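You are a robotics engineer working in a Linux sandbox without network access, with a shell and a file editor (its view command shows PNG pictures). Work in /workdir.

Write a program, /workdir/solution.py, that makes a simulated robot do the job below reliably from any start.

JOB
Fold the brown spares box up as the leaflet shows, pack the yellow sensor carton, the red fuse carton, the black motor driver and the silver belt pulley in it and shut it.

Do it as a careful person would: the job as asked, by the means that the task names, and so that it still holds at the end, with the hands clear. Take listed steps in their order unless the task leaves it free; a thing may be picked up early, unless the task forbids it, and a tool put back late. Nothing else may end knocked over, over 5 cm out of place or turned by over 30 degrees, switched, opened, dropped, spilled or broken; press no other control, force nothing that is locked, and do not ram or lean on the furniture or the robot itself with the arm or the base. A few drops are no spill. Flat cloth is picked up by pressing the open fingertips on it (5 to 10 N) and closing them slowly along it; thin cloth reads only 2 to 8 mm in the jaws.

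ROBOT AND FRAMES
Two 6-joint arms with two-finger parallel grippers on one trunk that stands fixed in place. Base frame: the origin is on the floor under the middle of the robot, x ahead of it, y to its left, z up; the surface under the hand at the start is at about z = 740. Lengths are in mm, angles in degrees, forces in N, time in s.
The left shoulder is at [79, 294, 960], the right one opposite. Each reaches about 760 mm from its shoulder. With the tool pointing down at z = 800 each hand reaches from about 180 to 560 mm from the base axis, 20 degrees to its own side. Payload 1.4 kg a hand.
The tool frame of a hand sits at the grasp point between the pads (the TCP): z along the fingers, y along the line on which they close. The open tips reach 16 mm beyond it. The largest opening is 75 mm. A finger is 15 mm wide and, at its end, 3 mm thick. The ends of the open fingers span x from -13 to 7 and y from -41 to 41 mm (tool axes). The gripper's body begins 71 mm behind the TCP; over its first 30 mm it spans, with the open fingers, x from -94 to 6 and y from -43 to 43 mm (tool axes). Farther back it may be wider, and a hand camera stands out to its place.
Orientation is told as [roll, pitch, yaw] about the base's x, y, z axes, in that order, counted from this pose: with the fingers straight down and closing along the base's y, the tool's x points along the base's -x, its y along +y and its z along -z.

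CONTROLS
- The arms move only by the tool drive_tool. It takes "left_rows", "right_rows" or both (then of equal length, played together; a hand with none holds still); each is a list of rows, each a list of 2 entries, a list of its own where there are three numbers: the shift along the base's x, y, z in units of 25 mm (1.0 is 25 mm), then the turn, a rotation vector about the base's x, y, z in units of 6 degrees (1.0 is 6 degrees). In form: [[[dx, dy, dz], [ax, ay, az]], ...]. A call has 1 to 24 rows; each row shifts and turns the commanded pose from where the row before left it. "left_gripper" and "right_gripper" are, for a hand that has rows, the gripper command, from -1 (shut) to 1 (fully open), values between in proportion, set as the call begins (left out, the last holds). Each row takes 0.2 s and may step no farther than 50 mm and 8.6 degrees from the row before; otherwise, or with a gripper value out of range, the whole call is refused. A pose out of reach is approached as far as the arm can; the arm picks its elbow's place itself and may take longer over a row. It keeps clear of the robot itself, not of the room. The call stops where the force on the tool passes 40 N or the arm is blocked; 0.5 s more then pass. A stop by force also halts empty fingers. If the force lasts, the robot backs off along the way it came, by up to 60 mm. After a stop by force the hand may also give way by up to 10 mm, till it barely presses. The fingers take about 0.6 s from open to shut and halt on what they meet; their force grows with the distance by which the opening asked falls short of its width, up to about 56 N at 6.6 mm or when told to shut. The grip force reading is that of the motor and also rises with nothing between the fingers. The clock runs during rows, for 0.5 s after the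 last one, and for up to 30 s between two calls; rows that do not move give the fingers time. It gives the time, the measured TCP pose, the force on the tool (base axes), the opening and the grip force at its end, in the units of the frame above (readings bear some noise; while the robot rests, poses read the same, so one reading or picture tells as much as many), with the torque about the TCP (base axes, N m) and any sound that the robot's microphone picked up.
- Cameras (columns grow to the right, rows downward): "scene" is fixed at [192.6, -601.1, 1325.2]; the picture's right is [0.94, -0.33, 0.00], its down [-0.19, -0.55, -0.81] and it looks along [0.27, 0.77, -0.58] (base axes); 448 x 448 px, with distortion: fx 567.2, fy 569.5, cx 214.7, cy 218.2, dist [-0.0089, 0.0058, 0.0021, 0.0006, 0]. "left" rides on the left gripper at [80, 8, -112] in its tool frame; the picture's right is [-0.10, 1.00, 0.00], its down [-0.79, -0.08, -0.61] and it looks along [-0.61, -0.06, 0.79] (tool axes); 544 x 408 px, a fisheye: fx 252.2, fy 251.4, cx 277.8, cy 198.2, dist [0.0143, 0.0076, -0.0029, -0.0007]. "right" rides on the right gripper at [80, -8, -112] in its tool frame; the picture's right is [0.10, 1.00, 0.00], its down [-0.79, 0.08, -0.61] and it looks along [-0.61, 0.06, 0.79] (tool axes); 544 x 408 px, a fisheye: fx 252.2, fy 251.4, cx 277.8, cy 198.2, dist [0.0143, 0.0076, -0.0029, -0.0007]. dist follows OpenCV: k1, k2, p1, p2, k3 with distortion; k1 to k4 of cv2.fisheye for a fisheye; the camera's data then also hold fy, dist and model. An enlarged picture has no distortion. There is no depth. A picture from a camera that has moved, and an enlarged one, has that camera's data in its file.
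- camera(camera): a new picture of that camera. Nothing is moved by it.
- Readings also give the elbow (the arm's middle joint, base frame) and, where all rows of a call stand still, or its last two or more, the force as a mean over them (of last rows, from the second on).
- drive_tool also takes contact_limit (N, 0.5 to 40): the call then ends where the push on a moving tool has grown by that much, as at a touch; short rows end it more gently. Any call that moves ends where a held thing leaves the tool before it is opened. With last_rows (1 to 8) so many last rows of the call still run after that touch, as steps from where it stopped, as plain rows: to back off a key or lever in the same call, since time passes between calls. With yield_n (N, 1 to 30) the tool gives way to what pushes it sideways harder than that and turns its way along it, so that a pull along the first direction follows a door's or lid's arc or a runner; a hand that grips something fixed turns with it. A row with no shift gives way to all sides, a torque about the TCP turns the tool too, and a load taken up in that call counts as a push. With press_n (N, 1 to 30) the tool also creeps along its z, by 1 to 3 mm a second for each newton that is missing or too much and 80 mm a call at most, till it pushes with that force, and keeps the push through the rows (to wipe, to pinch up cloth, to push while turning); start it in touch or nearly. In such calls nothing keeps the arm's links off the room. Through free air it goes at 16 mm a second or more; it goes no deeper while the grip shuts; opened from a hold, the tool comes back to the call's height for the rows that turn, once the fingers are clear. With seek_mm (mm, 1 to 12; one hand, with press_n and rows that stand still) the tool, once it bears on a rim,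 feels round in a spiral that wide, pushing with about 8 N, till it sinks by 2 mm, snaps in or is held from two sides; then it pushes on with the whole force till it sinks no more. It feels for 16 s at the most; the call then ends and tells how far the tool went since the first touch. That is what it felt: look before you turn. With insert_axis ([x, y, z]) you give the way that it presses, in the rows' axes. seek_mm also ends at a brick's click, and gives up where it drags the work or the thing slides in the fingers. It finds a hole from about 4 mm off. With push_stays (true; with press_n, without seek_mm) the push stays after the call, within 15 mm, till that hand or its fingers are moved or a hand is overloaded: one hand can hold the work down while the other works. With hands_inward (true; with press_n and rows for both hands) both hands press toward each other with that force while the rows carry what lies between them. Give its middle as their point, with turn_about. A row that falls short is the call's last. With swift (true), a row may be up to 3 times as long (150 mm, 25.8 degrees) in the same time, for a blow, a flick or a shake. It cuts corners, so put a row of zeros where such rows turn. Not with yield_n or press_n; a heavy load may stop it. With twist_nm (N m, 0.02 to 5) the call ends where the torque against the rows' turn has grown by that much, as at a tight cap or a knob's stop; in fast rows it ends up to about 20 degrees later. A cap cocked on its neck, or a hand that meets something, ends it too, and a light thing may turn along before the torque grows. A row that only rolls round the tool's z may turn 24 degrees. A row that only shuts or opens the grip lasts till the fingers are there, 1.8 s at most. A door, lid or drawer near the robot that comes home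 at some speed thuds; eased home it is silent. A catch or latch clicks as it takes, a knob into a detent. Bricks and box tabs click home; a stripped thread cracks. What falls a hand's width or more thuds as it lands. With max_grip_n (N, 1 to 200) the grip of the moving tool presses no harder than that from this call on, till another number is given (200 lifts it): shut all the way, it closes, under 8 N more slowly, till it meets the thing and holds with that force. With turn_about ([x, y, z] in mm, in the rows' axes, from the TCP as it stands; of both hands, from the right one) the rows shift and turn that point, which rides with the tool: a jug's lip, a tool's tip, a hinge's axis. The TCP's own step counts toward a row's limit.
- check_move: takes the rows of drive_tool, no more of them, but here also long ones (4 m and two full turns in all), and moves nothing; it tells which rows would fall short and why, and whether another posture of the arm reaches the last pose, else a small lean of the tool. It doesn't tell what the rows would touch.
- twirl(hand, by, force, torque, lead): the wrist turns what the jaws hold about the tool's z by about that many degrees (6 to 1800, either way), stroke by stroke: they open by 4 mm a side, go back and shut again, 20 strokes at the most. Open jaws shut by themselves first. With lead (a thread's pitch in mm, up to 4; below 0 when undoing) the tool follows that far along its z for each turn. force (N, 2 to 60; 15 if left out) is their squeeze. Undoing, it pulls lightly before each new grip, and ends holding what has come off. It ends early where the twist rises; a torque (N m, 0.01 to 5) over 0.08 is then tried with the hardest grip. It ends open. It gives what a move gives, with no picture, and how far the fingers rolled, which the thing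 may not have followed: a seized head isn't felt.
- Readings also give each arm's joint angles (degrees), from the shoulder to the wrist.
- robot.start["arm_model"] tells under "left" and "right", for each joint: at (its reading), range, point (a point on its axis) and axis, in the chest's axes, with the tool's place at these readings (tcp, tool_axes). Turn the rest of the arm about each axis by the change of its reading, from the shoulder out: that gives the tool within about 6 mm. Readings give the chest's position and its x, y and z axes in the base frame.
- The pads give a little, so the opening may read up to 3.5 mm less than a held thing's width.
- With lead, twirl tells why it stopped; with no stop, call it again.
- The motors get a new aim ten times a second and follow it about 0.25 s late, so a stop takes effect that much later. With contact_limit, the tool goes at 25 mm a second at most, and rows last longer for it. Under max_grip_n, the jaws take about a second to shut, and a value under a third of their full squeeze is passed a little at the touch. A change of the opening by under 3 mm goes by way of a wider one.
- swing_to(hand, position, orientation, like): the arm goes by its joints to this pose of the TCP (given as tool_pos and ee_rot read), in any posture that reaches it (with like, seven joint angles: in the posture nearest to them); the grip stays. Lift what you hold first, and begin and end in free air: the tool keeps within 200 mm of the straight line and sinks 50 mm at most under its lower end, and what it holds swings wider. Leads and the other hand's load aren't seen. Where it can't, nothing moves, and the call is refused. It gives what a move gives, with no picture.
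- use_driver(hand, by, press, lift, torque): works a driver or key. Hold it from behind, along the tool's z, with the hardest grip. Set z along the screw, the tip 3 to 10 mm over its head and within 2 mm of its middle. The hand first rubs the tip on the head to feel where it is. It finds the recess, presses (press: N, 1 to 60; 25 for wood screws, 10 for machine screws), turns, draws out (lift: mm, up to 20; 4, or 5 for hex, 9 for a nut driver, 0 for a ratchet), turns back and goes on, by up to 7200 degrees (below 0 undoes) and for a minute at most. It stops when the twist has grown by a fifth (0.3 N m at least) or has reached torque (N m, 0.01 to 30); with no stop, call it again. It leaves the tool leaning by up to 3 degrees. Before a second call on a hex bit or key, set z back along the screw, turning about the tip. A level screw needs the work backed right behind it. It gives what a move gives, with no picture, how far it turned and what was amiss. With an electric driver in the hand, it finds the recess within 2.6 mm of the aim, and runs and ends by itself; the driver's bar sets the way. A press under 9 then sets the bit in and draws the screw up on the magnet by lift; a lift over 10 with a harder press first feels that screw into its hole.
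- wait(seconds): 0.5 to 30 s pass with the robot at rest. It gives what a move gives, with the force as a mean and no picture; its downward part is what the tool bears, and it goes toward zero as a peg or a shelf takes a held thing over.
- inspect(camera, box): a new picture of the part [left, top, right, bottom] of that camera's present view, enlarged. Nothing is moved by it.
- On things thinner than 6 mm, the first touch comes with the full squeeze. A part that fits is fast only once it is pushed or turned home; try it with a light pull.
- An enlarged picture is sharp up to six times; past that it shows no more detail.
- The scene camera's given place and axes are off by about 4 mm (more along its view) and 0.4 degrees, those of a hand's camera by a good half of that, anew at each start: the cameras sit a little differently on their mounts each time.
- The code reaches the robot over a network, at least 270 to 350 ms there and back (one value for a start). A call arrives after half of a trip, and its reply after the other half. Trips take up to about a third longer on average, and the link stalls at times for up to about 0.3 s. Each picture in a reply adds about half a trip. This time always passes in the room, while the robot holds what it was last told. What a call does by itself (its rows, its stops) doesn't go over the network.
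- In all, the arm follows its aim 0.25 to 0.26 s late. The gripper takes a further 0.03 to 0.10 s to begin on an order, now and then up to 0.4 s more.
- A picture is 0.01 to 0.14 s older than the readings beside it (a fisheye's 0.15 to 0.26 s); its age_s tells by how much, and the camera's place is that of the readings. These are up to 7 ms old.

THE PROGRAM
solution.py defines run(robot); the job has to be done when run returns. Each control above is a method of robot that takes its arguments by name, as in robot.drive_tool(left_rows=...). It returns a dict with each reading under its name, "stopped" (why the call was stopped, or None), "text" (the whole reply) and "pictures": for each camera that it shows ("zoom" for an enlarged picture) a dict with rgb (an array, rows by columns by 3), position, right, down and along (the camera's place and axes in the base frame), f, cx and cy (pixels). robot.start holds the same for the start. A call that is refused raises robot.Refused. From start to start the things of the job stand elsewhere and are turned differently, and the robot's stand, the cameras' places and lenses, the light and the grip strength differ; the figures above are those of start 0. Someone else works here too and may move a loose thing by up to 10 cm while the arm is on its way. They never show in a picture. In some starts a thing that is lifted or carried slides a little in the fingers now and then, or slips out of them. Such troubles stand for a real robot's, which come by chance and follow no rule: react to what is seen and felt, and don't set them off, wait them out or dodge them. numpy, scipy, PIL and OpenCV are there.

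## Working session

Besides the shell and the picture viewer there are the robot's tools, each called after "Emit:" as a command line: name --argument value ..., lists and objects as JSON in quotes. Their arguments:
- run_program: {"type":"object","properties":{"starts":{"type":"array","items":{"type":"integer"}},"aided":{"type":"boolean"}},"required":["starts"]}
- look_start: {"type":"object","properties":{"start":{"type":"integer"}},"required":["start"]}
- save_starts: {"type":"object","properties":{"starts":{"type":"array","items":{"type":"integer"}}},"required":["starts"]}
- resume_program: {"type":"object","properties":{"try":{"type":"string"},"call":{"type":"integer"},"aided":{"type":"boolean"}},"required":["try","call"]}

Start 0 reads:
t: 0.0
left_tool_pos: [344.3, 192.5, 950.5]
left_ee_rot: [-0.3, 0.1, -0.3]
left_force: [-0.2, 0.6, 0.0]
left_wrist_torque: [0.02, 0.01, 0.0]
left_finger_gap: 75.0
left_finger_force: 0.0
left_joint angles: [18.0, 16.3, 0.0, 92.6, 71.0, 89.7, 17.8]
left_elbow: [148.7, 271.1, 1214.9]
right_tool_pos: [309.4, -119.4, 976.6]
right_ee_rot: [0.6, 0.3, 0.8]
right_force: [0.6, 0.0, 0.0]
right_wrist_torque: [0.05, 0.0, -0.03]
right_finger_gap: 75.1
right_finger_force: 0.1
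right_joint angles: [31.4, 16.0, 0.0, 87.1, 76.9, 89.4, 30.6]
right_elbow: [137.9, -252.1, 1214.5]
chest position: [-0.1, -0.1, 960.1]
chest axes: [[1.0, -0.0004, 0.0], [0.0004, 1.0, 0.0], [0.0, 0.0, 1.0]]
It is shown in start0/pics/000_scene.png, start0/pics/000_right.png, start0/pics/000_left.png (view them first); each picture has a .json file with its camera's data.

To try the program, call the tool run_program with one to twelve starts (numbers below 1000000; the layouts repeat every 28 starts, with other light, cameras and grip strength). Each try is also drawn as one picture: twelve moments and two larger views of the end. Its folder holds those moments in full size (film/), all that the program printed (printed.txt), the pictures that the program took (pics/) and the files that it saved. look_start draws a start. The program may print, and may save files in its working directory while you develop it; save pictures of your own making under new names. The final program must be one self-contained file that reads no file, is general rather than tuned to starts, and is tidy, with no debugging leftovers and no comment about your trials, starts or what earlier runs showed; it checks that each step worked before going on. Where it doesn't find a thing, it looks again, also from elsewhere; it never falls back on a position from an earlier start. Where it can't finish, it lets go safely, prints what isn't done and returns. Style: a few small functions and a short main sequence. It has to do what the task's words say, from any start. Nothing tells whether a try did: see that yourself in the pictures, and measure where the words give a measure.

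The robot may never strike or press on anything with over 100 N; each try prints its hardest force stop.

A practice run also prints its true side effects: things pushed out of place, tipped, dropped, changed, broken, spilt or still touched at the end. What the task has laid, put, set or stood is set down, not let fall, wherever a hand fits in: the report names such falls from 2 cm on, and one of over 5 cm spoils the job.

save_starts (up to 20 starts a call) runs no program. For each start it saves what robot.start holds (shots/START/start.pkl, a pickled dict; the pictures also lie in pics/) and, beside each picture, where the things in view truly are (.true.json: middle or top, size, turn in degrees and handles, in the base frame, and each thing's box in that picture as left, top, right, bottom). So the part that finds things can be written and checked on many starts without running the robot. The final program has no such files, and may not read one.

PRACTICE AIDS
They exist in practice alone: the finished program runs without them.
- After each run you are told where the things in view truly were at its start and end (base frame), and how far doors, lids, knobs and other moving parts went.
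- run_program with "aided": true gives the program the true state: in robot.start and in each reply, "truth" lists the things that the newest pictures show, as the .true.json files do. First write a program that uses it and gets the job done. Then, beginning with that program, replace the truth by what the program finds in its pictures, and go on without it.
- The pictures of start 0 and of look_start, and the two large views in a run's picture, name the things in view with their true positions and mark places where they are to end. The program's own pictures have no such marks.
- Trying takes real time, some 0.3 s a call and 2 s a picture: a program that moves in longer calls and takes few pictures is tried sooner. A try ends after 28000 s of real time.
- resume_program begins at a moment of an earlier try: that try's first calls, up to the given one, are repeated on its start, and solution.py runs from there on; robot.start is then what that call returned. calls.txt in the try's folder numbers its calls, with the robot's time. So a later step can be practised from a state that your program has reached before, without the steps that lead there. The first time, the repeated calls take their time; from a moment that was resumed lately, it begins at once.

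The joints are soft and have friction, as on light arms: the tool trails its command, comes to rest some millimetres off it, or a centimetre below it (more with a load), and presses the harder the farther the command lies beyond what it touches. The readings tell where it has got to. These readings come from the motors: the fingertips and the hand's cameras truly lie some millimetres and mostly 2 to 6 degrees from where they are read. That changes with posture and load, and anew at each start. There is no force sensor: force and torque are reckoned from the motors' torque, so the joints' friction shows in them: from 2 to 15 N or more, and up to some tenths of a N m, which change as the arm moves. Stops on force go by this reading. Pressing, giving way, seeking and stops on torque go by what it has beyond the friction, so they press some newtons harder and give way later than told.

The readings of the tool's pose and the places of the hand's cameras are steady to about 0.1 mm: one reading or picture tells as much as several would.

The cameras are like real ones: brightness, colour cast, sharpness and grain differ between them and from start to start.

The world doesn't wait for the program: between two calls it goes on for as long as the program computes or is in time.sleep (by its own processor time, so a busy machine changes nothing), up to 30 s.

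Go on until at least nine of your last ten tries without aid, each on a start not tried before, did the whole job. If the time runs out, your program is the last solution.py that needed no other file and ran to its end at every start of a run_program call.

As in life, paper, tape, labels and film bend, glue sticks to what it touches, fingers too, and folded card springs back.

```bash
cd /workdir; ls -laR . | head -50; cat start0/pics/*.json; nproc; free -g; python3 -V
```

```text
.:
total 16
drwxr-xr-x  4 agent agent 4096 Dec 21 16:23 .
drwxr-xr-x 22 root  root  4096 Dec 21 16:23 ..
drwxr-xr-x  2 agent agent 4096 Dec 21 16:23 pics
drwxr-xr-x  3 agent agent 4096 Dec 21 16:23 start0

./pics:
total 8
drwxr-xr-x 2 agent agent 4096 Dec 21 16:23 .
drwxr-xr-x 4 agent agent 4096 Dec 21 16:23 ..

./start0:
total 12
drwxr-xr-x 3 agent agent 4096 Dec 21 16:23 .
drwxr-xr-x 4 agent agent 4096 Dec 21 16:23 ..
drwxr-xr-x 2 agent agent 4096 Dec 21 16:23 pics

./start0/pics:
total 868
drwxr-xr-x 2 agent agent   4096 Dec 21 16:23 .
drwxr-xr-x 3 agent agent   4096 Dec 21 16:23 ..
-rw-r--r-- 1 agent agent    274 Jan  1  1970 000_left.json
-rw-r--r-- 1 agent agent 281795 Jan  1  1970 000_left.png
-rw-r--r-- 1 agent agent    272 Jan  1  1970 000_right.json
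-rw-r--r-- 1 agent agent 296177 Jan  1  1970 000_right.png
-rw-r--r-- 1 agent agent    274 Jan  1  1970 000_scene.json
-rw-r--r-- 1 agent agent 283592 Jan  1  1970 000_scene.png
{"position": [265.5, 200.9, 1062.1], "right": [0.1009, 0.9949, -0.0044], "down": [0.7878, -0.0772, 0.611], "along": [0.6075, -0.0652, -0.7917], "f": 252.2, "cx": 277.8, "cy": 198.2, "fy": 251.4, "dist": [0.0143, 0.0076, -0.0029, -0.0007], "model": "fisheye", "age_s": 0.209}{"position": [231.5, -128.6, 1088.9], "right": [-0.113, 0.9936, 0.0118], "down": [0.7891, 0.0825, 0.6087], "along": [0.6038, 0.078, -0.7933], "f": 252.2, "cx": 277.8, "cy": 198.2, "fy": 251.4, "dist": [0.0143, 0.0076, -0.0029, -0.0007], "model": "fisheye", "age_s": 0.199}{"position": [192.6, -601.1, 1325.2], "right": [0.9438, -0.3305, 0.0], "down": [-0.1919, -0.548, -0.8141], "along": [0.2691, 0.7684, -0.5807], "f": 567.2, "cx": 214.7, "cy": 218.2, "fy": 569.5, "dist": [-0.0089, 0.0058, 0.0021, 0.0006, 0], "model": "radial", "age_s": 0.105}2
               total        used        free      shared  buff/cache   available
Mem:               3           0           3           0           0           3
Swap:              0           0           0
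Python 3.13.15
```

View /workdir/start0/pics/000_scene.png

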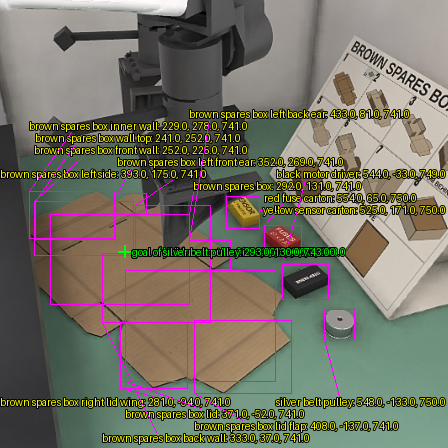

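View /workdir/start0/pics/000_left.png

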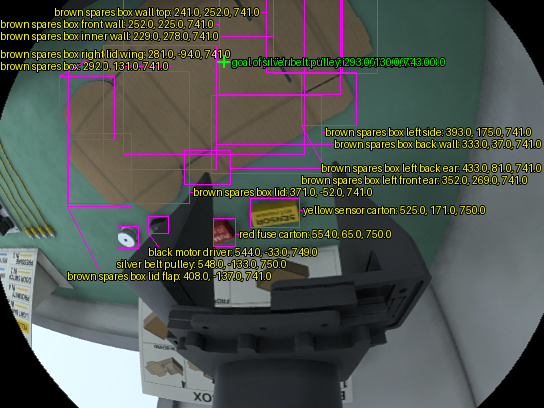

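View /workdir/start0/pics/000_right.png

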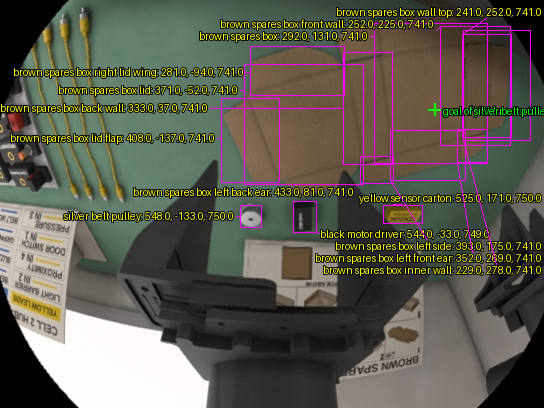

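Emit:
save_starts --starts '[0,1,2,3,4,5,6,7,8,9,10,11,12,13]'

```text
shots/0: start.pkl, pics/000_scene.true.json, pics/000_right.true.json, pics/000_left.true.json
shots/1: start.pkl, pics/000_scene.true.json, pics/000_right.true.json, pics/000_left.true.json
shots/2: start.pkl, pics/000_scene.true.json, pics/000_right.true.json, pics/000_left.true.json
shots/3: start.pkl, pics/000_scene.true.json, pics/000_right.true.json, pics/000_left.true.json
shots/4: start.pkl, pics/000_scene.true.json, pics/000_right.true.json, pics/000_left.true.json
shots/5: start.pkl, pics/000_scene.true.json, pics/000_right.true.json, pics/000_left.true.json
shots/6: start.pkl, pics/000_scene.true.json, pics/000_right.true.json, pics/000_left.true.json
shots/7: start.pkl, pics/000_scene.true.json, pics/000_right.true.json, pics/000_left.true.json
shots/8: start.pkl, pics/000_scene.true.json, pics/000_right.true.json, pics/000_left.true.json
shots/9: start.pkl, pics/000_scene.true.json, pics/000_right.true.json, pics/000_left.true.json
shots/10: start.pkl, pics/000_scene.true.json, pics/000_right.true.json, pics/000_left.true.json
shots/11: start.pkl, pics/000_scene.true.json, pics/000_right.true.json, pics/000_left.true.json
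shots/12: start.pkl, pics/000_scene.true.json, pics/000_right.true.json, pics/000_left.true.json
shots/13: start.pkl, pics/000_scene.true.json, pics/000_right.true.json, pics/000_left.true.json
```

Emit:
look_start --start 1

```text
t: 0.0
left_tool_pos: [347.3, 185.3, 950.3]
left_ee_rot: [-0.6, 0.1, -0.3]
left_force: [-0.7, -1.0, 0.4]
left_wrist_torque: [0.02, 0.01, 0.0]
left_finger_gap: 75.1
left_finger_force: 0.0
left_joint angles: [18.8, 17.4, 0.0, 91.2, 71.3, 89.4, 18.5]
left_elbow: [152.1, 268.6, 1212.2]
right_tool_pos: [259.4, -76.4, 994.0]
right_ee_rot: [0.6, 0.3, 0.6]
right_force: [-0.6, 0.2, -0.3]
right_wrist_torque: [-0.02, 0.01, 0.01]
right_finger_gap: 75.1
right_finger_force: 0.1
right_joint angles: [42.4, 12.8, 0.0, 87.2, 79.9, 89.4, 41.7]
right_elbow: [117.0, -246.1, 1215.8]
chest position: [0.0, 0.1, 960.1]
chest axes: [[1.0, -0.0004, 0.0], [0.0004, 1.0, 0.0], [0.0, 0.0, 1.0]]
pictures: runs/002_start1/pics/000_scene.png, runs/002_start1/pics/000_right.png, runs/002_start1/pics/000_left.png
```

```bash
cd /workdir; ls -R shots/0; python3 -c "
import json
d=json.load(open('shots/0/pics/000_scene.true.json'))
print(type(d))
for t in (d if isinstance(d,list) else d.items()): print(t)
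import pickle
s=pickle.load(open('shots/0/start.pkl','rb'))
for k,v in s.items():
    if k!='pictures': print(k, v)
print({k:{a:(b if a!='rgb' else b.shape) for a,b in v.items()} for k,v in s['pictures'].items()})
"; pip list 2>/dev/null
```

```text
shots/0:
pics
start.pkl

shots/0/pics:
000_left.json
000_left.png
000_left.true.json
000_right.json
000_right.png
000_right.true.json
000_scene.json
000_scene.png
000_scene.true.json
<class 'dict'>
('time_s', 0.0)
('things', [{'name': 'brown spares box', 'centre': [292.0, 131.0, 741.0], 'size': [168.0, 153.0, 3.0], 'yaw': -157.0, 'tilt': 0, 'foot_top_z': [740.0, 743.0], 'box': [50, 214, 189, 304]}, {'name': 'yellow sensor carton', 'centre': [525.0, 171.0, 750.0], 'size': [75.0, 32.0, 20.0], 'yaw': -87.0, 'tilt': 0, 'foot_top_z': [740.0, 760.0], 'box': [226, 196, 259, 228]}, {'name': 'brown spares box inside', 'top': [293.0, 130.0, 743.0], 'size': [141.0, 116.0], 'yaw': -157.0}, {'name': 'red fuse carton', 'centre': [554.0, 65.0, 750.0], 'size': [50.0, 36.0, 20.0], 'yaw': -74.0, 'tilt': 0, 'foot_top_z': [740.0, 760.0], 'box': [264, 225, 301, 256]}, {'name': 'black motor driver', 'centre': [544.0, -33.0, 749.0], 'size': [62.0, 42.0, 19.0], 'yaw': -169.0, 'tilt': 0, 'foot_top_z': [740.0, 759.0], 'box': [282, 264, 328, 299]}, {'name': 'silver belt pulley', 'centre': [548.0, -133.0, 750.0], 'size': [39.0, 39.0, 20.0], 'yaw': 9.0, 'tilt': 0, 'foot_top_z': [740.0, 760.0], 'box': [324, 309, 354, 339]}, {'name': 'brown spares box left side', 'centre': [393.0, 175.0, 741.0], 'moves': 'turns', 'axis': [0.4, -0.92, 0.0], 'pivot': [370.0, 164.0, 741.0], 'now': -0.0, 'shut_open': [90.0, 0.0], 'box': [135, 205, 210, 253]}, {'name': 'brown spares box left front ear', 'centre': [352.0, 269.0, 741.0], 'handles': [[334.0, 285.0, 741.0]], 'moves':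 'turns', 'axis': [0.92, 0.4, 0.0], 'pivot': [365.0, 242.0, 741.0], 'now': -0.0, 'shut_open': [90.0, 0.0], 'box': [117, 193, 146, 214]}, {'name': 'brown spares box front wall', 'centre': [252.0, 225.0, 741.0], 'moves': 'turns', 'axis': [0.92, 0.4, 0.0], 'pivot': [262.0, 202.0, 741.0], 'now': -0.0, 'shut_open': [90.0, 0.0], 'box': [34, 201, 133, 255]}, {'name': 'brown spares box right lid wing', 'centre': [281.0, -94.0, 741.0], 'handles': [[272.0, -111.0, 741.0]], 'moves': 'turns', 'axis': [-0.4, 0.92, 0.0], 'pivot': [298.0, -83.0, 741.0], 'now': 0.0, 'shut_open': [90.0, 0.0], 'box': [120, 322, 187, 388]}, {'name': 'brown spares box wall top', 'centre': [241.0, 252.0, 741.0], 'moves': 'turns', 'axis': [0.92, 0.4, 0.0], 'pivot': [242.0, 248.0, 741.0], 'now': -0.0, 'shut_open': [90.0, 0.0], 'box': [35, 201, 115, 239]}, {'name': 'brown spares box lid', 'centre': [371.0, -52.0, 741.0], 'moves': 'turns', 'axis': [-0.92, -0.4, 0.0], 'pivot': [343.0, 14.0, 741.0], 'now': 0.0, 'shut_open': [90.0, 0.0], 'box': [125, 270, 275, 381]}, {'name': 'brown spares box inner wall', 'centre': [229.0, 278.0, 741.0], 'handles': [[223.0, 294.0, 741.0]], 'moves': 'turns', 'axis': [0.92, 0.4, 0.0], 'pivot': [239.0, 255.0, 741.0], 'now': -0.0, 'shut_open': [90.0, 0.0], 'box': [29, 191, 114, 238]}, {'name': 'brown spares box left back ear', 'centre': [433.0, 81.0, 741.0], 'handles': [[432.0, 57.0, 741.0]], 'moves': 'turns', 'axis': [-0.92, -0.4, 0.0], 'pivot': [423.0, 108.0, 741.0], 'now': 0.0, 'shut_open': [90.0, 0.0], 'box': [189, 240, 230, 270]}, {'name': 'brown spares box lid flap', 'centre': [408.0, -137.0, 741.0], 'handles': [[413.0, -149.0, 741.0]], 'moves': 'turns', 'axis': [-0.92, -0.4, 0.0], 'pivot': [399.0, -117.0, 741.0], 'now': 0.0, 'shut_open': [90.0, 0.0], 'box': [194, 320, 291, 393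]}, {'name': 'brown spares box back wall', 'centre': [333.0, 37.0, 741.0], 'moves': 'turns', 'axis': [-0.92, -0.4, 0.0], 'pivot': [323.0, 61.0, 741.0], 'now': -0.0, 'shut_open': [90.0, 0.0], 'box': [102, 253, 210, 322]}])
stopped None
text t: 0.0
left_tool_pos: [344.3, 192.5, 950.5]
left_ee_rot: [-0.3, 0.1, -0.3]
left_force: [-0.2, 0.6, 0.0]
left_wrist_torque: [0.02, 0.01, 0.0]
left_finger_gap: 75.0
left_finger_force: 0.0
left_joint angles: [18.0, 16.3, 0.0, 92.6, 71.0, 89.7, 17.8]
left_elbow: [148.7, 271.1, 1214.9]
right_tool_pos: [309.4, -119.4, 976.6]
right_ee_rot: [0.6, 0.3, 0.8]
right_force: [0.6, 0.0, 0.0]
right_wrist_torque: [0.05, 0.0, -0.03]
right_finger_gap: 75.1
right_finger_force: 0.1
right_joint angles: [31.4, 16.0, 0.0, 87.1, 76.9, 89.4, 30.6]
right_elbow: [137.9, -252.1, 1214.5]
chest position: [-0.1, -0.1, 960.1]
chest axes: [[1.0, -0.0004, 0.0], [0.0004, 1.0, 0.0], [0.0, 0.0, 1.0]]
t 0.0
left_tool_pos [344.3, 192.5, 950.5]
left_ee_rot [-0.3, 0.1, -0.3]
left_force [-0.2, 0.6, 0.0]
left_wrist_torque [0.02, 0.01, 0.0]
left_finger_gap 75.0
left_finger_force 0.0
left_joint angles [18.0, 16.3, 0.0, 92.6, 71.0, 89.7, 17.8]
left_elbow [148.7, 271.1, 1214.9]
right_tool_pos [309.4, -119.4, 976.6]
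right_ee_rot [0.6, 0.3, 0.8]
right_force [0.6, 0.0, 0.0]
right_wrist_torque [0.05, 0.0, -0.03]
right_finger_gap 75.1
right_finger_force 0.1
right_joint angles [31.4, 16.0, 0.0, 87.1, 76.9, 89.4, 30.6]
right_elbow [137.9, -252.1, 1214.5]
chest position [-0.1, -0.1, 960.1]
chest axes [[1.0, -0.0004, 0.0], [0.0004, 1.0, 0.0], [0.0, 0.0, 1.0]]
arm_model {'left': {'at': [17.98, 16.31, 0.0, 92.6, 71.04, 89.67, 17.75], 'range': [[-148.0, 173.0], [-88.0, 118.0], [0.0, 0.0], [2.0, 175.0], [-88.0, 88.0], [2.0, 178.0], [-118.0, 118.0]], 'point': [[60.0, 300.0, -40.9], [79.0, 293.8, 0.0], [79.0, 293.8, 0.0], [149.5, 270.9, 253.4], [388.5, 193.4, 230.8], [426.1, 181.2, 156.8], [388.5, 193.2, 121.5]], 'axis': [[0.0, 0.0, -1.0], [0.3087, 0.9512, 0.0], [0.0, 0.0, 0.0], [0.3087, 0.9512, 0.0], [0.3087, 0.9512, 0.0], [0.9512, -0.3087, 0.0009], [0.0009, 0.0057, 1.0]], 'slides': [False, False, False, False, False, False, False], 'tcp': [344.4, 192.6, -9.5], 'tool_axes': [[-1.0, 0.004, 0.0009], [0.004, 1.0, -0.0057], [-0.0009, -0.0057, -1.0]]}, 'right': {'at': [31.44, 15.99, 0.0, 87.09, 76.87, 89.39, 30.59], 'range': [[-148.0, 173.0], [-88.0, 118.0], [0.0, 0.0], [2.0, 175.0], [-88.0, 88.0], [2.0, 178.0], [-118.0, 118.0]], 'point': [[60.0, -300.0, -40.9], [77.1, -289.5, 0.0], [77.1, -289.5, 0.0], [139.1, -251.6, 253.8], [354.3, -120.1, 256.8], [388.1, -99.4, 182.8], [354.2, -119.7, 147.5]], 'axis': [[0.0, 0.0, 1.0], [-0.5216, 0.8532, 0.0], [0.0, 0.0, 0.0], [-0.5216, 0.8532, 0.0], [-0.5216, 0.8532, 0.0], [-0.8532, -0.5216, -0.001], [-0.0047, 0.0096, -0.9999]], 'slides': [False, False, False, False, False, False, False], 'tcp': [309.6, -119.1, 16.7], 'tool_axes': [[-0.9999, -0.0149, 0.0045], [-0.0149, 0.9998, 0.0097], [-0.0047, 0.0096, -0.9999]]}}
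{'scene': {'position': array([ 192.6, -601.1, 1325.2]), 'right': array([ 0.9438, -0.3305,  0.    ]), 'down': array([-0.1919, -0.548 , -0.8141]), 'along': array([ 0.2691,  0.7684, -0.5807]), 'f': 567.2, 'cx': 214.7, 'cy': 218.2, 'fy': 569.5, 'dist': array([-0.0089,  0.0058,  0.0021,  0.0006,  0.    ]), 'model': 'radial', 'age_s': 0.105, 'rgb': (448, 448, 3)}, 'right': {'position': array([ 231.5, -128.6, 1088.9]), 'right': array([-0.113 ,  0.9936,  0.0118]), 'down': array([0.7891, 0.0825, 0.6087]), 'along': array([ 0.6038,  0.078 , -0.7933]), 'f': 252.2, 'cx': 277.8, 'cy': 198.2, 'fy': 251.4, 'dist': array([ 0.0143,  0.0076, -0.0029, -0.0007]), 'model': 'fisheye', 'age_s': 0.199, 'rgb': (408, 544, 3)}, 'left': {'position': array([ 265.5,  200.9, 1062.1]), 'right': array([ 0.1009,  0.9949, -0.0044]), 'down': array([ 0.7878, -0.0772,  0.611 ]), 'along': array([ 0.6075, -0.0652, -0.7917]), 'f': 252.2, 'cx': 277.8, 'cy': 198.2, 'fy': 251.4, 'dist': array([ 0.0143,  0.0076, -0.0029, -0.0007]), 'model': 'fisheye', 'age_s': 0.209, 'rgb': (408, 544, 3)}}
```

```bash
cd /workdir; mkdir -p tmp; python3 -c "
from PIL import Image
import json
for cam,sc in (('scene',1),('left',1),('right',1)):
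    ims=[Image.open(f'shots/{i}/pics/000_{cam}.png') for i in range(12)]
    w,h=ims[0].size
    M=Image.new('RGB',(w*4,h*3))
    for i,im in enumerate(ims): M.paste(im,((i%4)*w,(i//4)*h))
    M.save(f'tmp/m_{cam}.png')
for i in range(14):
    seen={}
    for cam in ('scene','left','right'):
        for t in json.load(open(f'shots/{i}/pics/000_{cam}.true.json'))['things']:
            seen[t['name']]=t
    print(i)
    for n,t in seen.items():
        if 'moves' not in t: print('   ',n,t.get('centre',t.get('top')),t.get('size'),t.get('yaw'))
"
```

```text
0
    brown spares box [292.0, 131.0, 741.0] [168.0, 153.0, 3.0] -157.0
    yellow sensor carton [525.0, 171.0, 750.0] [75.0, 32.0, 20.0] -87.0
    brown spares box inside [293.0, 130.0, 743.0] [141.0, 116.0] -157.0
    red fuse carton [554.0, 65.0, 750.0] [50.0, 36.0, 20.0] -74.0
    black motor driver [544.0, -33.0, 749.0] [62.0, 42.0, 19.0] -169.0
    silver belt pulley [548.0, -133.0, 750.0] [39.0, 39.0, 20.0] 9.0
1
    brown spares box [411.0, 50.0, 741.0] [168.0, 153.0, 3.0] 166.0
    yellow sensor carton [604.0, 112.0, 750.0] [75.0, 32.0, 20.0] -110.0
    brown spares box inside [411.0, 48.0, 743.0] [141.0, 116.0] 166.0
    red fuse carton [580.0, 247.0, 750.0] [50.0, 36.0, 20.0] 125.0
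    black motor driver [607.0, -100.0, 749.0] [62.0, 42.0, 19.0] -81.0
    silver belt pulley [600.0, -18.0, 750.0] [39.0, 39.0, 20.0] 37.0
2
    brown spares box [350.0, -41.0, 741.0] [168.0, 153.0, 3.0] 153.0
    yellow sensor carton [515.0, 234.0, 750.0] [75.0, 32.0, 20.0] -26.0
    brown spares box inside [349.0, -43.0, 743.0] [141.0, 116.0] 153.0
    red fuse carton [556.0, -49.0, 750.0] [50.0, 36.0, 20.0] -132.0
    black motor driver [563.0, -129.0, 749.0] [62.0, 42.0, 19.0] 174.0
    silver belt pulley [467.0, -233.0, 750.0] [39.0, 39.0, 20.0] 10.0
3
    brown spares box [372.0, 113.0, 741.0] [168.0, 153.0, 3.0] 141.0
    yellow sensor carton [584.0, 162.0, 750.0] [75.0, 32.0, 20.0] 25.0
    brown spares box inside [371.0, 112.0, 743.0] [141.0, 116.0] 141.0
    red fuse carton [583.0, -48.0, 750.0] [50.0, 36.0, 20.0] 180.0
    black motor driver [570.0, -255.0, 749.0] [62.0, 42.0, 19.0] -167.0
    silver belt pulley [564.0, 50.0, 750.0] [39.0, 39.0, 20.0] -166.0
4
    brown spares box [284.0, 63.0, 741.0] [168.0, 153.0, 3.0] 178.0
    yellow sensor carton [443.0, 269.0, 750.0] [75.0, 32.0, 20.0] -93.0
    brown spares box inside [284.0, 61.0, 743.0] [141.0, 116.0] 178.0
    red fuse carton [472.0, 111.0, 750.0] [50.0, 36.0, 20.0] 179.0
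    black motor driver [540.0, 26.0, 749.0] [62.0, 42.0, 19.0] 141.0
    silver belt pulley [563.0, -193.0, 750.0] [39.0, 39.0, 20.0] 159.0
    yellow plug [203.0, -381.0, 746.0] [13.0, 13.0, 46.0] -90.0
    yellow lead [360.0, -382.0, 743.0] None None
5
    brown spares box [415.0, 0.0, 741.0] [168.0, 153.0, 3.0] 169.0
    yellow sensor carton [631.0, -34.0, 750.0] [75.0, 32.0, 20.0] 14.0
    brown spares box inside [414.0, -2.0, 743.0] [141.0, 116.0] 169.0
    red fuse carton [623.0, 75.0, 750.0] [50.0, 36.0, 20.0] 43.0
    black motor driver [603.0, -148.0, 749.0] [62.0, 42.0, 19.0] -166.0
    silver belt pulley [553.0, -315.0, 750.0] [39.0, 39.0, 20.0] -90.0
    yellow plug [303.0, -561.0, 746.0] [13.0, 13.0, 46.0] -90.0
6
    brown spares box [303.0, -52.0, 741.0] [168.0, 153.0, 3.0] 165.0
    yellow sensor carton [493.0, 223.0, 750.0] [75.0, 32.0, 20.0] -103.0
    brown spares box inside [303.0, -54.0, 743.0] [141.0, 116.0] 165.0
    red fuse carton [535.0, 74.0, 750.0] [50.0, 36.0, 20.0] 16.0
    black motor driver [527.0, -67.0, 749.0] [62.0, 42.0, 19.0] 125.0
    silver belt pulley [494.0, -179.0, 750.0] [39.0, 39.0, 20.0] 97.0
7
    brown spares box [272.0, 97.0, 741.0] [168.0, 153.0, 3.0] -154.0
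    yellow sensor carton [525.0, 206.0, 750.0] [75.0, 32.0, 20.0] 90.0
    brown spares box inside [273.0, 96.0, 743.0] [141.0, 116.0] -154.0
    red fuse carton [516.0, -243.0, 750.0] [50.0, 36.0, 20.0] -143.0
    black motor driver [501.0, 15.0, 749.0] [62.0, 42.0, 19.0] 132.0
    silver belt pulley [518.0, -130.0, 750.0] [39.0, 39.0, 20.0] 120.0
    yellow lead [360.0, -432.0, 743.0] None None
    yellow plug [203.0, -471.0, 746.0] [13.0, 13.0, 46.0] -90.0
8
    brown spares box [341.0, 157.0, 741.0] [168.0, 153.0, 3.0] -167.0
    yellow sensor carton [568.0, 211.0, 750.0] [75.0, 32.0, 20.0] 4.0
    brown spares box inside [341.0, 155.0, 743.0] [141.0, 116.0] -167.0
    red fuse carton [578.0, -61.0, 750.0] [50.0, 36.0, 20.0] -129.0
    black motor driver [530.0, -191.0, 749.0] [62.0, 42.0, 19.0] 4.0
    silver belt pulley [590.0, 90.0, 750.0] [39.0, 39.0, 20.0] -145.0
    yellow plug [253.0, -341.0, 746.0] [13.0, 13.0, 46.0] -90.0
    yellow lead [410.0, -382.0, 743.0] None None
9
    brown spares box [354.0, 124.0, 741.0] [168.0, 153.0, 3.0] 170.0
    yellow sensor carton [570.0, 225.0, 750.0] [75.0, 32.0, 20.0] 67.0
    brown spares box inside [354.0, 123.0, 743.0] [141.0, 116.0] 170.0
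    red fuse carton [559.0, 81.0, 750.0] [50.0, 36.0, 20.0] -37.0
    black motor driver [539.0, -68.0, 749.0] [62.0, 42.0, 19.0] -92.0
    silver belt pulley [473.0, -204.0, 750.0] [39.0, 39.0, 20.0] 125.0
    yellow lead [410.0, -342.0, 743.0] None None
    yellow plug [253.0, -381.0, 746.0] [13.0, 13.0, 46.0] -90.0
10
    brown spares box [367.0, 24.0, 741.0] [168.0, 153.0, 3.0] 157.0
    yellow sensor carton [565.0, 170.0, 750.0] [75.0, 32.0, 20.0] 21.0
    brown spares box inside [367.0, 22.0, 743.0] [141.0, 116.0] 157.0
    red fuse carton [617.0, 71.0, 750.0] [50.0, 36.0, 20.0] 158.0
    black motor driver [631.0, -19.0, 749.0] [62.0, 42.0, 19.0] -92.0
    silver belt pulley [624.0, -140.0, 750.0] [39.0, 39.0, 20.0] -59.0
    yellow plug [303.0, -511.0, 746.0] [13.0, 13.0, 46.0] -90.0
    yellow lead [460.0, -472.0, 743.0] None None
11
    brown spares box [253.0, 208.0, 741.0] [168.0, 153.0, 3.0] -127.0
    yellow sensor carton [332.0, 390.0, 750.0] [75.0, 32.0, 20.0] -52.0
    brown spares box inside [254.0, 207.0, 743.0] [141.0, 116.0] -127.0
    red fuse carton [440.0, 315.0, 750.0] [50.0, 36.0, 20.0] -149.0
    black motor driver [533.0, 214.0, 749.0] [62.0, 42.0, 19.0] 132.0
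    silver belt pulley [583.0, 93.0, 750.0] [39.0, 39.0, 20.0] -177.0
12
    brown spares box [324.0, 17.0, 741.0] [168.0, 153.0, 3.0] 146.0
    yellow sensor carton [512.0, 217.0, 750.0] [75.0, 32.0, 20.0] -22.0
    brown spares box inside [323.0, 16.0, 743.0] [141.0, 116.0] 146.0
    red fuse carton [534.0, -28.0, 750.0] [50.0, 36.0, 20.0] -83.0
    black motor driver [511.0, -107.0, 749.0] [62.0, 42.0, 19.0] 36.0
    silver belt pulley [425.0, -218.0, 750.0] [39.0, 39.0, 20.0] -117.0
    yellow lead [360.0, -432.0, 743.0] None None
    yellow plug [203.0, -471.0, 746.0] [13.0, 13.0, 46.0] -90.0
13
    brown spares box [269.0, 139.0, 741.0] [168.0, 153.0, 3.0] -179.0
    yellow sensor carton [388.0, 397.0, 750.0] [75.0, 32.0, 20.0] -24.0
    brown spares box inside [269.0, 138.0, 743.0] [141.0, 116.0] -179.0
    red fuse carton [529.0, 251.0, 750.0] [50.0, 36.0, 20.0] 48.0
    black motor driver [501.0, 38.0, 749.0] [62.0, 42.0, 19.0] 144.0
    silver belt pulley [530.0, -85.0, 750.0] [39.0, 39.0, 20.0] 28.0
    yellow lead [360.0, -292.0, 743.0] None None
    yellow plug [203.0, -411.0, 746.0] [13.0, 13.0, 46.0] -90.0
```

View /workdir/tmp/m_scene.png

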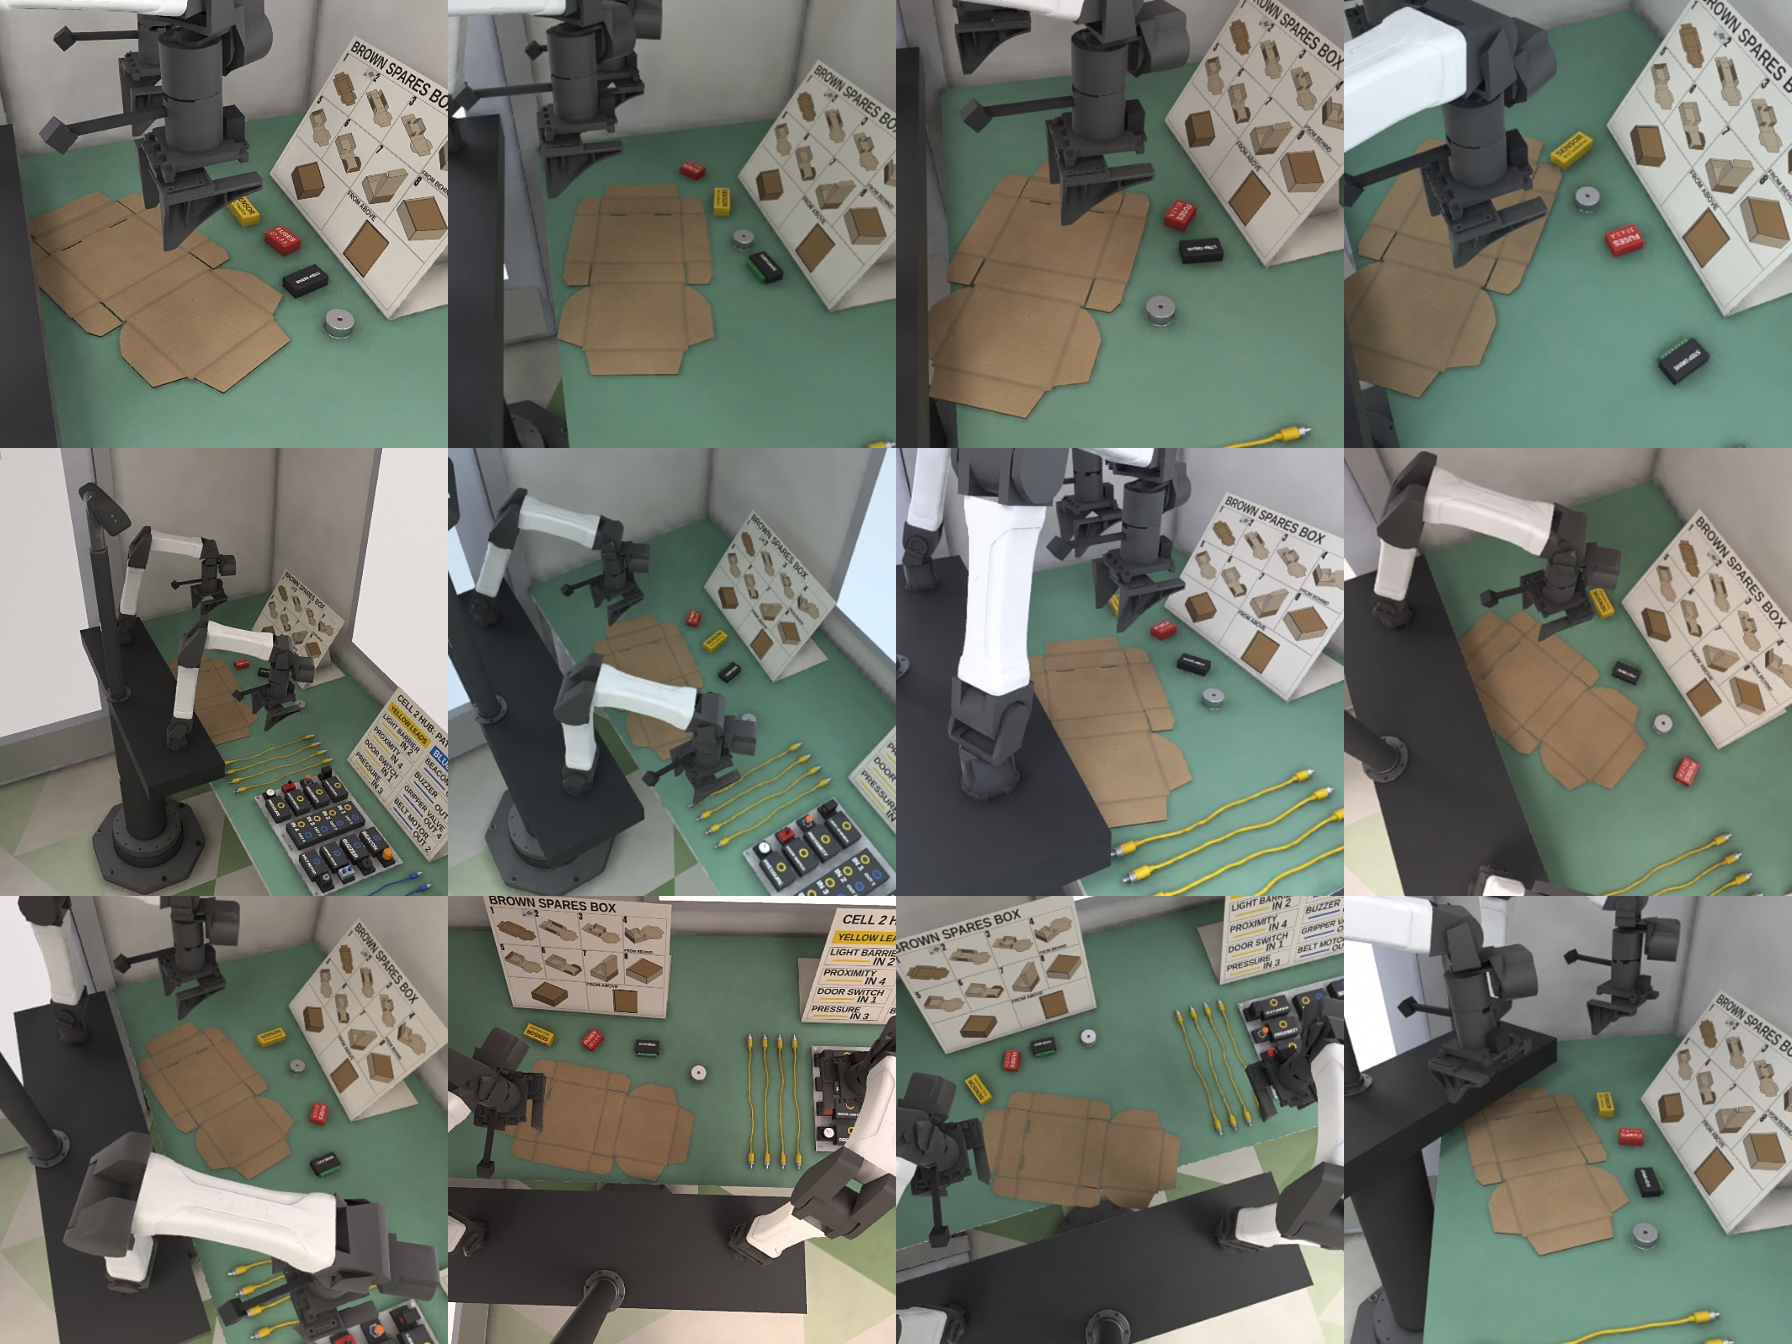

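```bash
cd /workdir; cat > solution.py <<'EOF'
def run(robot):
    r = robot.inspect(camera="scene", box=[30, 0, 230, 130])
    print(r["text"])
    r = robot.inspect(camera="scene", box=[40, 10, 135, 55])
    r = robot.inspect(camera="scene", box=[125, 10, 225, 58])
    r = robot.inspect(camera="scene", box=[45, 48, 140, 120])
    r = robot.inspect(camera="scene", box=[125, 48, 225, 122])
    r = robot.inspect(camera="scene", box=[50, 150, 260, 300])
    r = robot.inspect(camera="scene", box=[60, 110, 270, 200])
    print({k:(v if k!='rgb' else v.shape) for k,v in r['pictures']['zoom'].items()})
EOF
```

```text
(no output)
```

Emit:
run_program --starts '[9]' --aided true

```text
start 9: the program ran to its end; ended at 3 s after 7 calls; force stops 0; side effects: none; picture: runs/003_start9/film.png
truly, at the start (base frame, mm): brown spares box middle [354.0, 124.0, 741.0], turned 170.0 degrees; yellow sensor carton middle [570.0, 225.0, 750.0], turned 67.0 degrees; brown spares box inside top [354.0, 123.0, 743.0], turned 170.0 degrees; red fuse carton middle [559.0, 81.0, 750.0], turned -37.0 degrees; black motor driver middle [539.0, -68.0, 749.0], turned -92.0 degrees; silver belt pulley middle [473.0, -204.0, 750.0], turned 125.0 degrees; yellow lead middle [410.0, -462.0, 743.0]; yellow plug middle [253.0, -461.0, 746.0], turned -90.0 degrees; yellow lead middle [410.0, -422.0, 743.0]; yellow plug middle [253.0, -421.0, 746.0], turned -90.0 degrees; yellow lead middle [410.0, -382.0, 743.0]; brown spares box right side middle [246.0, 143.0, 741.0], turned to -0.0 degrees (shut 90.0, open 0.0); yellow plug middle [253.0, -381.0, 746.0], turned -90.0 degrees; brown spares box right front ear middle [263.0, 244.0, 741.0], turned to -0.0 degrees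 (shut 90.0, open 0.0); brown spares box front wall middle [371.0, 225.0, 741.0], turned to -0.0 degrees (shut 90.0, open 0.0); yellow lead middle [410.0, -342.0, 743.0]
truly, at the end (base frame, mm): brown spares box middle [354.0, 124.0, 741.0], turned 170.0 degrees; yellow sensor carton middle [570.0, 225.0, 750.0], turned 67.0 degrees; brown spares box inside top [354.0, 123.0, 743.0], turned 170.0 degrees; red fuse carton middle [559.0, 81.0, 750.0], turned -37.0 degrees; black motor driver middle [539.0, -68.0, 749.0], turned -92.0 degrees; silver belt pulley middle [473.0, -204.0, 750.0], turned 125.0 degrees; yellow lead middle [410.0, -462.0, 743.0]; yellow plug middle [253.0, -461.0, 746.0], turned -90.0 degrees; yellow lead middle [410.0, -422.0, 743.0]; yellow plug middle [253.0, -421.0, 746.0], turned -90.0 degrees; yellow lead middle [410.0, -382.0, 743.0]; brown spares box right side middle [246.0, 143.0, 741.0], turned to -0.0 degrees (shut 90.0, open 0.0); yellow plug middle [253.0, -381.0, 746.0], turned -90.0 degrees; brown spares box right front ear middle [263.0, 244.0, 741.0], turned to -0.0 degrees (shut 90.0, open 0.0); brown spares box front wall middle [371.0, 225.0, 741.0], turned to -0.0 degrees (shut 90.0, open 0.0); yellow lead middle [410.0, -342.0, 743.0]
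truly, parts that move: brown spares box right side turns from 90 (shut) to 0 (open) degrees: -0 at the start, -0 to -0 on the way, -0 at the end; brown spares box right front ear turns from 90 (shut) to 0 (open) degrees: -0 at the start, -0 to -0 on the way, -0 at the end; brown spares box front wall turns from 90 (shut) to 0 (open) degrees: -0 at the start, -0 to -0 on the way, -0 at the end
2.23 times; it has an f, cx and cy of its own
{'position': array([ 168.2, -124.4, 1793.2]), 'right': array([ 0.0255, -0.9997,  0.    ]), 'down': array([-0.9813, -0.025 , -0.1908]), 'along': array([ 0.1907,  0.0049, -0.9816]), 'f': 878.4, 'cx': 330.1, 'cy': 358.4, 'age_s': 0.098, 'rgb': (448, 448, 3)}
```

```bash
cd /workdir; ls -R runs/003_start9; cat runs/003_start9/calls.txt; python3 -c "
from PIL import Image
import glob
fs=sorted(glob.glob('runs/003_start9/pics/*zoom*.png'))
M=Image.new('RGB',(448*4,448*2))
for i,f in enumerate(fs):
    im=Image.open(f);print(im.size); M.paste(im,((i%4)*448,(i//4)*448))
M.save('tmp/a.png')
"
```

```text
runs/003_start9:
calls.txt
film
film.png
pics
printed.txt
solution.py

runs/003_start9/film:
00_0s.png
01_0s.png
02_0s.png
03_0s.png
04_0s.png
05_0s.png
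06_3s.png
07_3s.png
08_3s.png
09_3s.png
10_3s.png
11_3s.png

runs/003_start9/pics:
000_left.json
000_left.png
000_right.json
000_right.png
000_scene.json
000_scene.png
001_zoom.json
001_zoom.png
002_zoom.json
002_zoom.png
003_zoom.json
003_zoom.png
004_zoom.json
004_zoom.png
005_zoom.json
005_zoom.png
006_zoom.json
006_zoom.png
007_zoom.json
007_zoom.png
1 0.2 s inspect
2 0.7 s inspect
3 1.2 s inspect
4 1.6 s inspect
5 2.1 s inspect
6 2.7 s inspect
7 3.2 s inspect
(448, 448)
(448, 448)
(448, 448)
(448, 448)
(448, 448)
(448, 448)
(448, 448)
```

View /workdir/tmp/a.png

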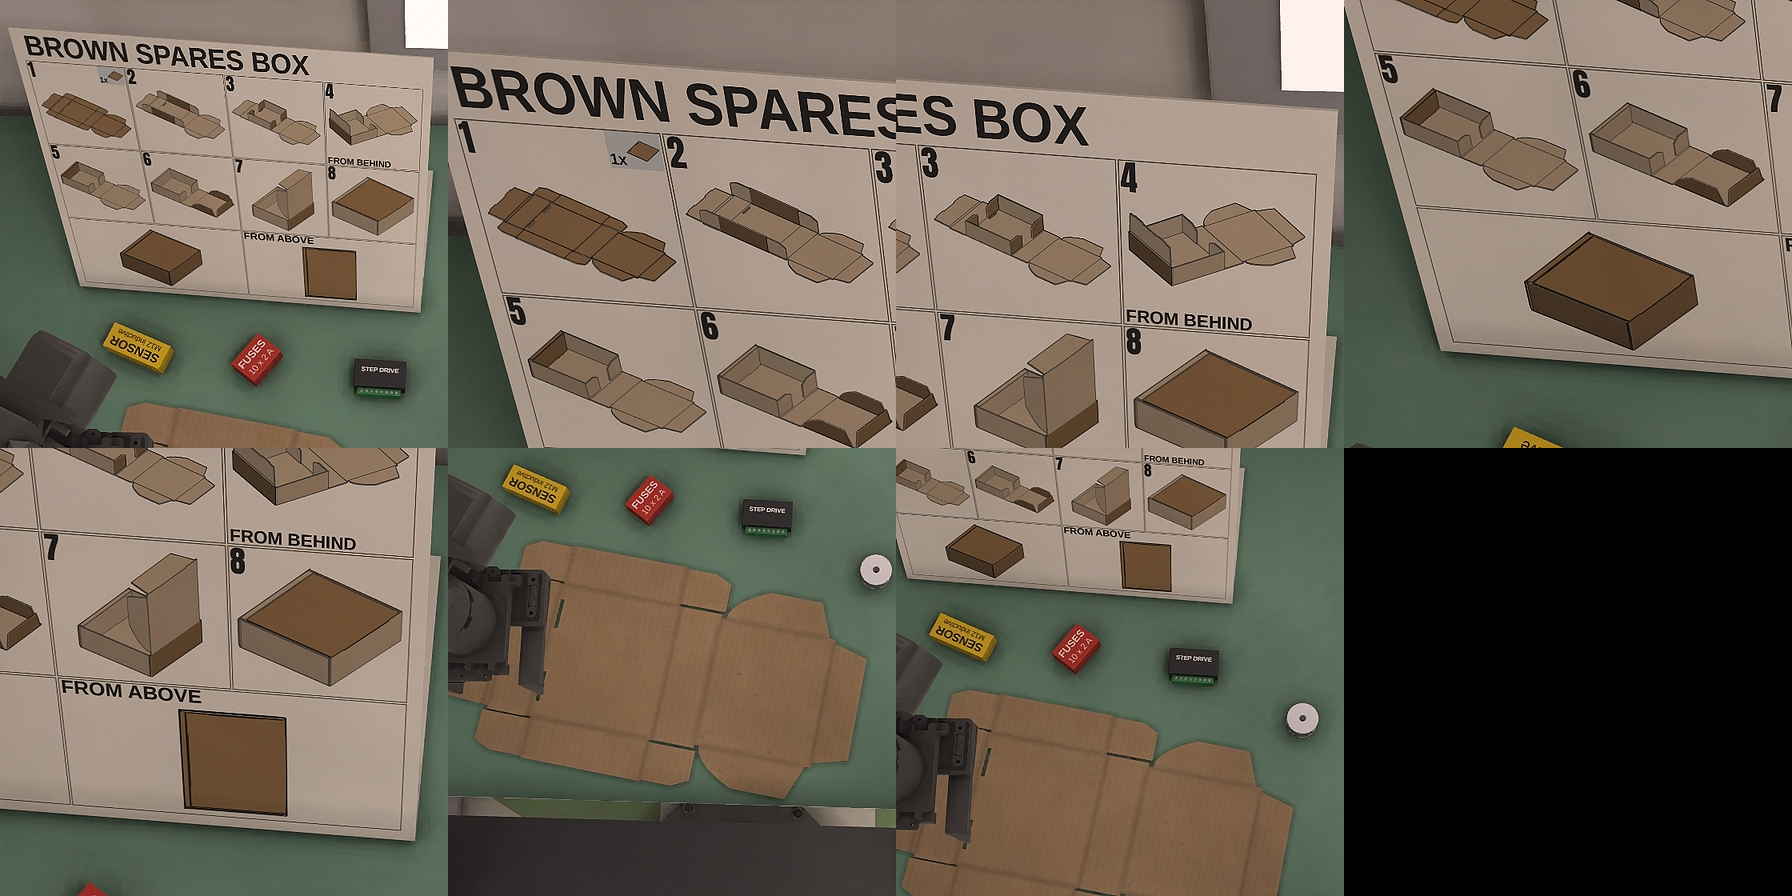

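View /workdir/runs/003_start9/film.png

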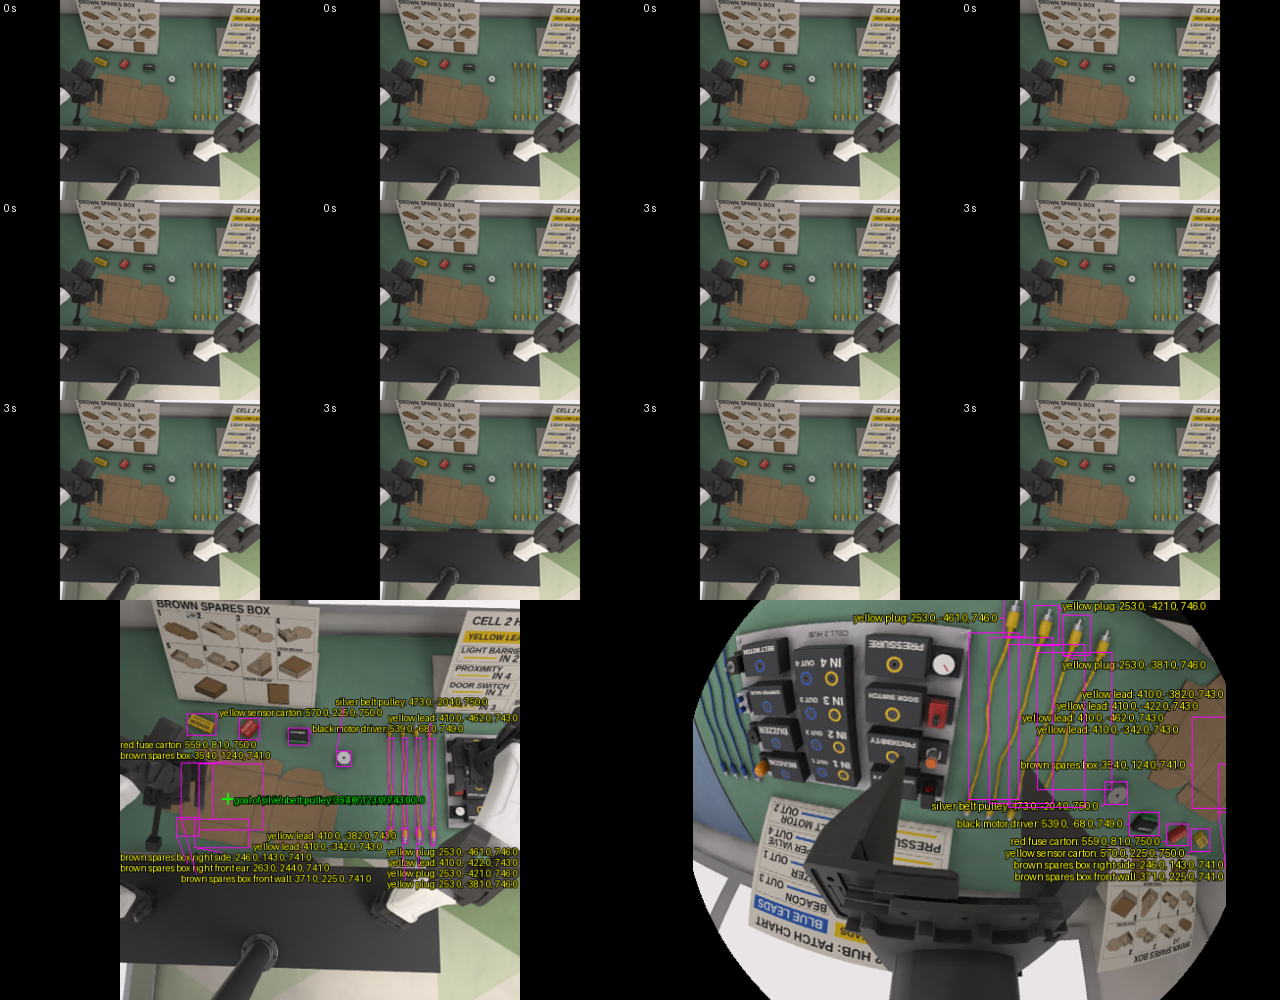

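```bash
cd /workdir; cat > solution.py <<'EOF'
import numpy as np, os, time, pickle
def show(r):
    print('t',r['t'],'stopped',r['stopped'], list(r['pictures']))
    for h in ('left','right'):
        print('   ',h,r[h+'_tool_pos'],r[h+'_ee_rot'],r[h+'_force'],r[h+'_finger_gap'],r[h+'_joint angles'])
def run(robot):
    print(os.getcwd(), os.listdir('.'))
    show(robot.start)
    Z=[[0,0,0],[0,0,0]]
    t0=time.time()
    r=robot.drive_tool(left_rows=[Z]*2); print(r['text']); print(r.keys()); print(time.time()-t0)
    for i in range(2):
        r=robot.drive_tool(left_rows=[Z]*2); show(r)
    r=robot.drive_tool(left_rows=[[[0,1,0],[0,0,0]]]*6); show(r)
    r=robot.drive_tool(left_rows=[Z]*2); show(r)
    for box in ([20,150,120,250],[110,150,210,250],[170,160,270,260],[20,205,120,305],[110,205,210,305],[170,205,270,305],[20,110,270,360]):
        robot.inspect(camera='scene',box=box)
    for i in range(4):
        r=robot.drive_tool(left_rows=[[[0,-0.08,0],[0,0,0]]]); show(r)
    for i in range(4):
        r=robot.drive_tool(left_rows=[[[0,0,-0.08],[0,0,0]]]); show(r)
    for i in range(4):
        r=robot.drive_tool(left_rows=[[[0,0,0.08],[0,0,0]]]); show(r)
    for i in range(4):
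        r=robot.drive_tool(left_rows=[[[0.08,0,0],[0,0,0]]]); show(r)
    r=robot.drive_tool(left_rows=[[[0,-1,0],[0,0,0]]]*8); show(r)
    r=robot.wait(seconds=1); print(r['text'])
    print(robot.check_move(left_rows=[[[0,0,-6],[0,0,0]],[[0,0,0],[0,0,15]],[[0,0,0],[0,0,15]],[[0,0,0],[0,10,0]]]))
    print(time.time()-t0)
    print([a for a in dir(robot) if not a.startswith('_')])
EOF
```

```text
(no output)
```

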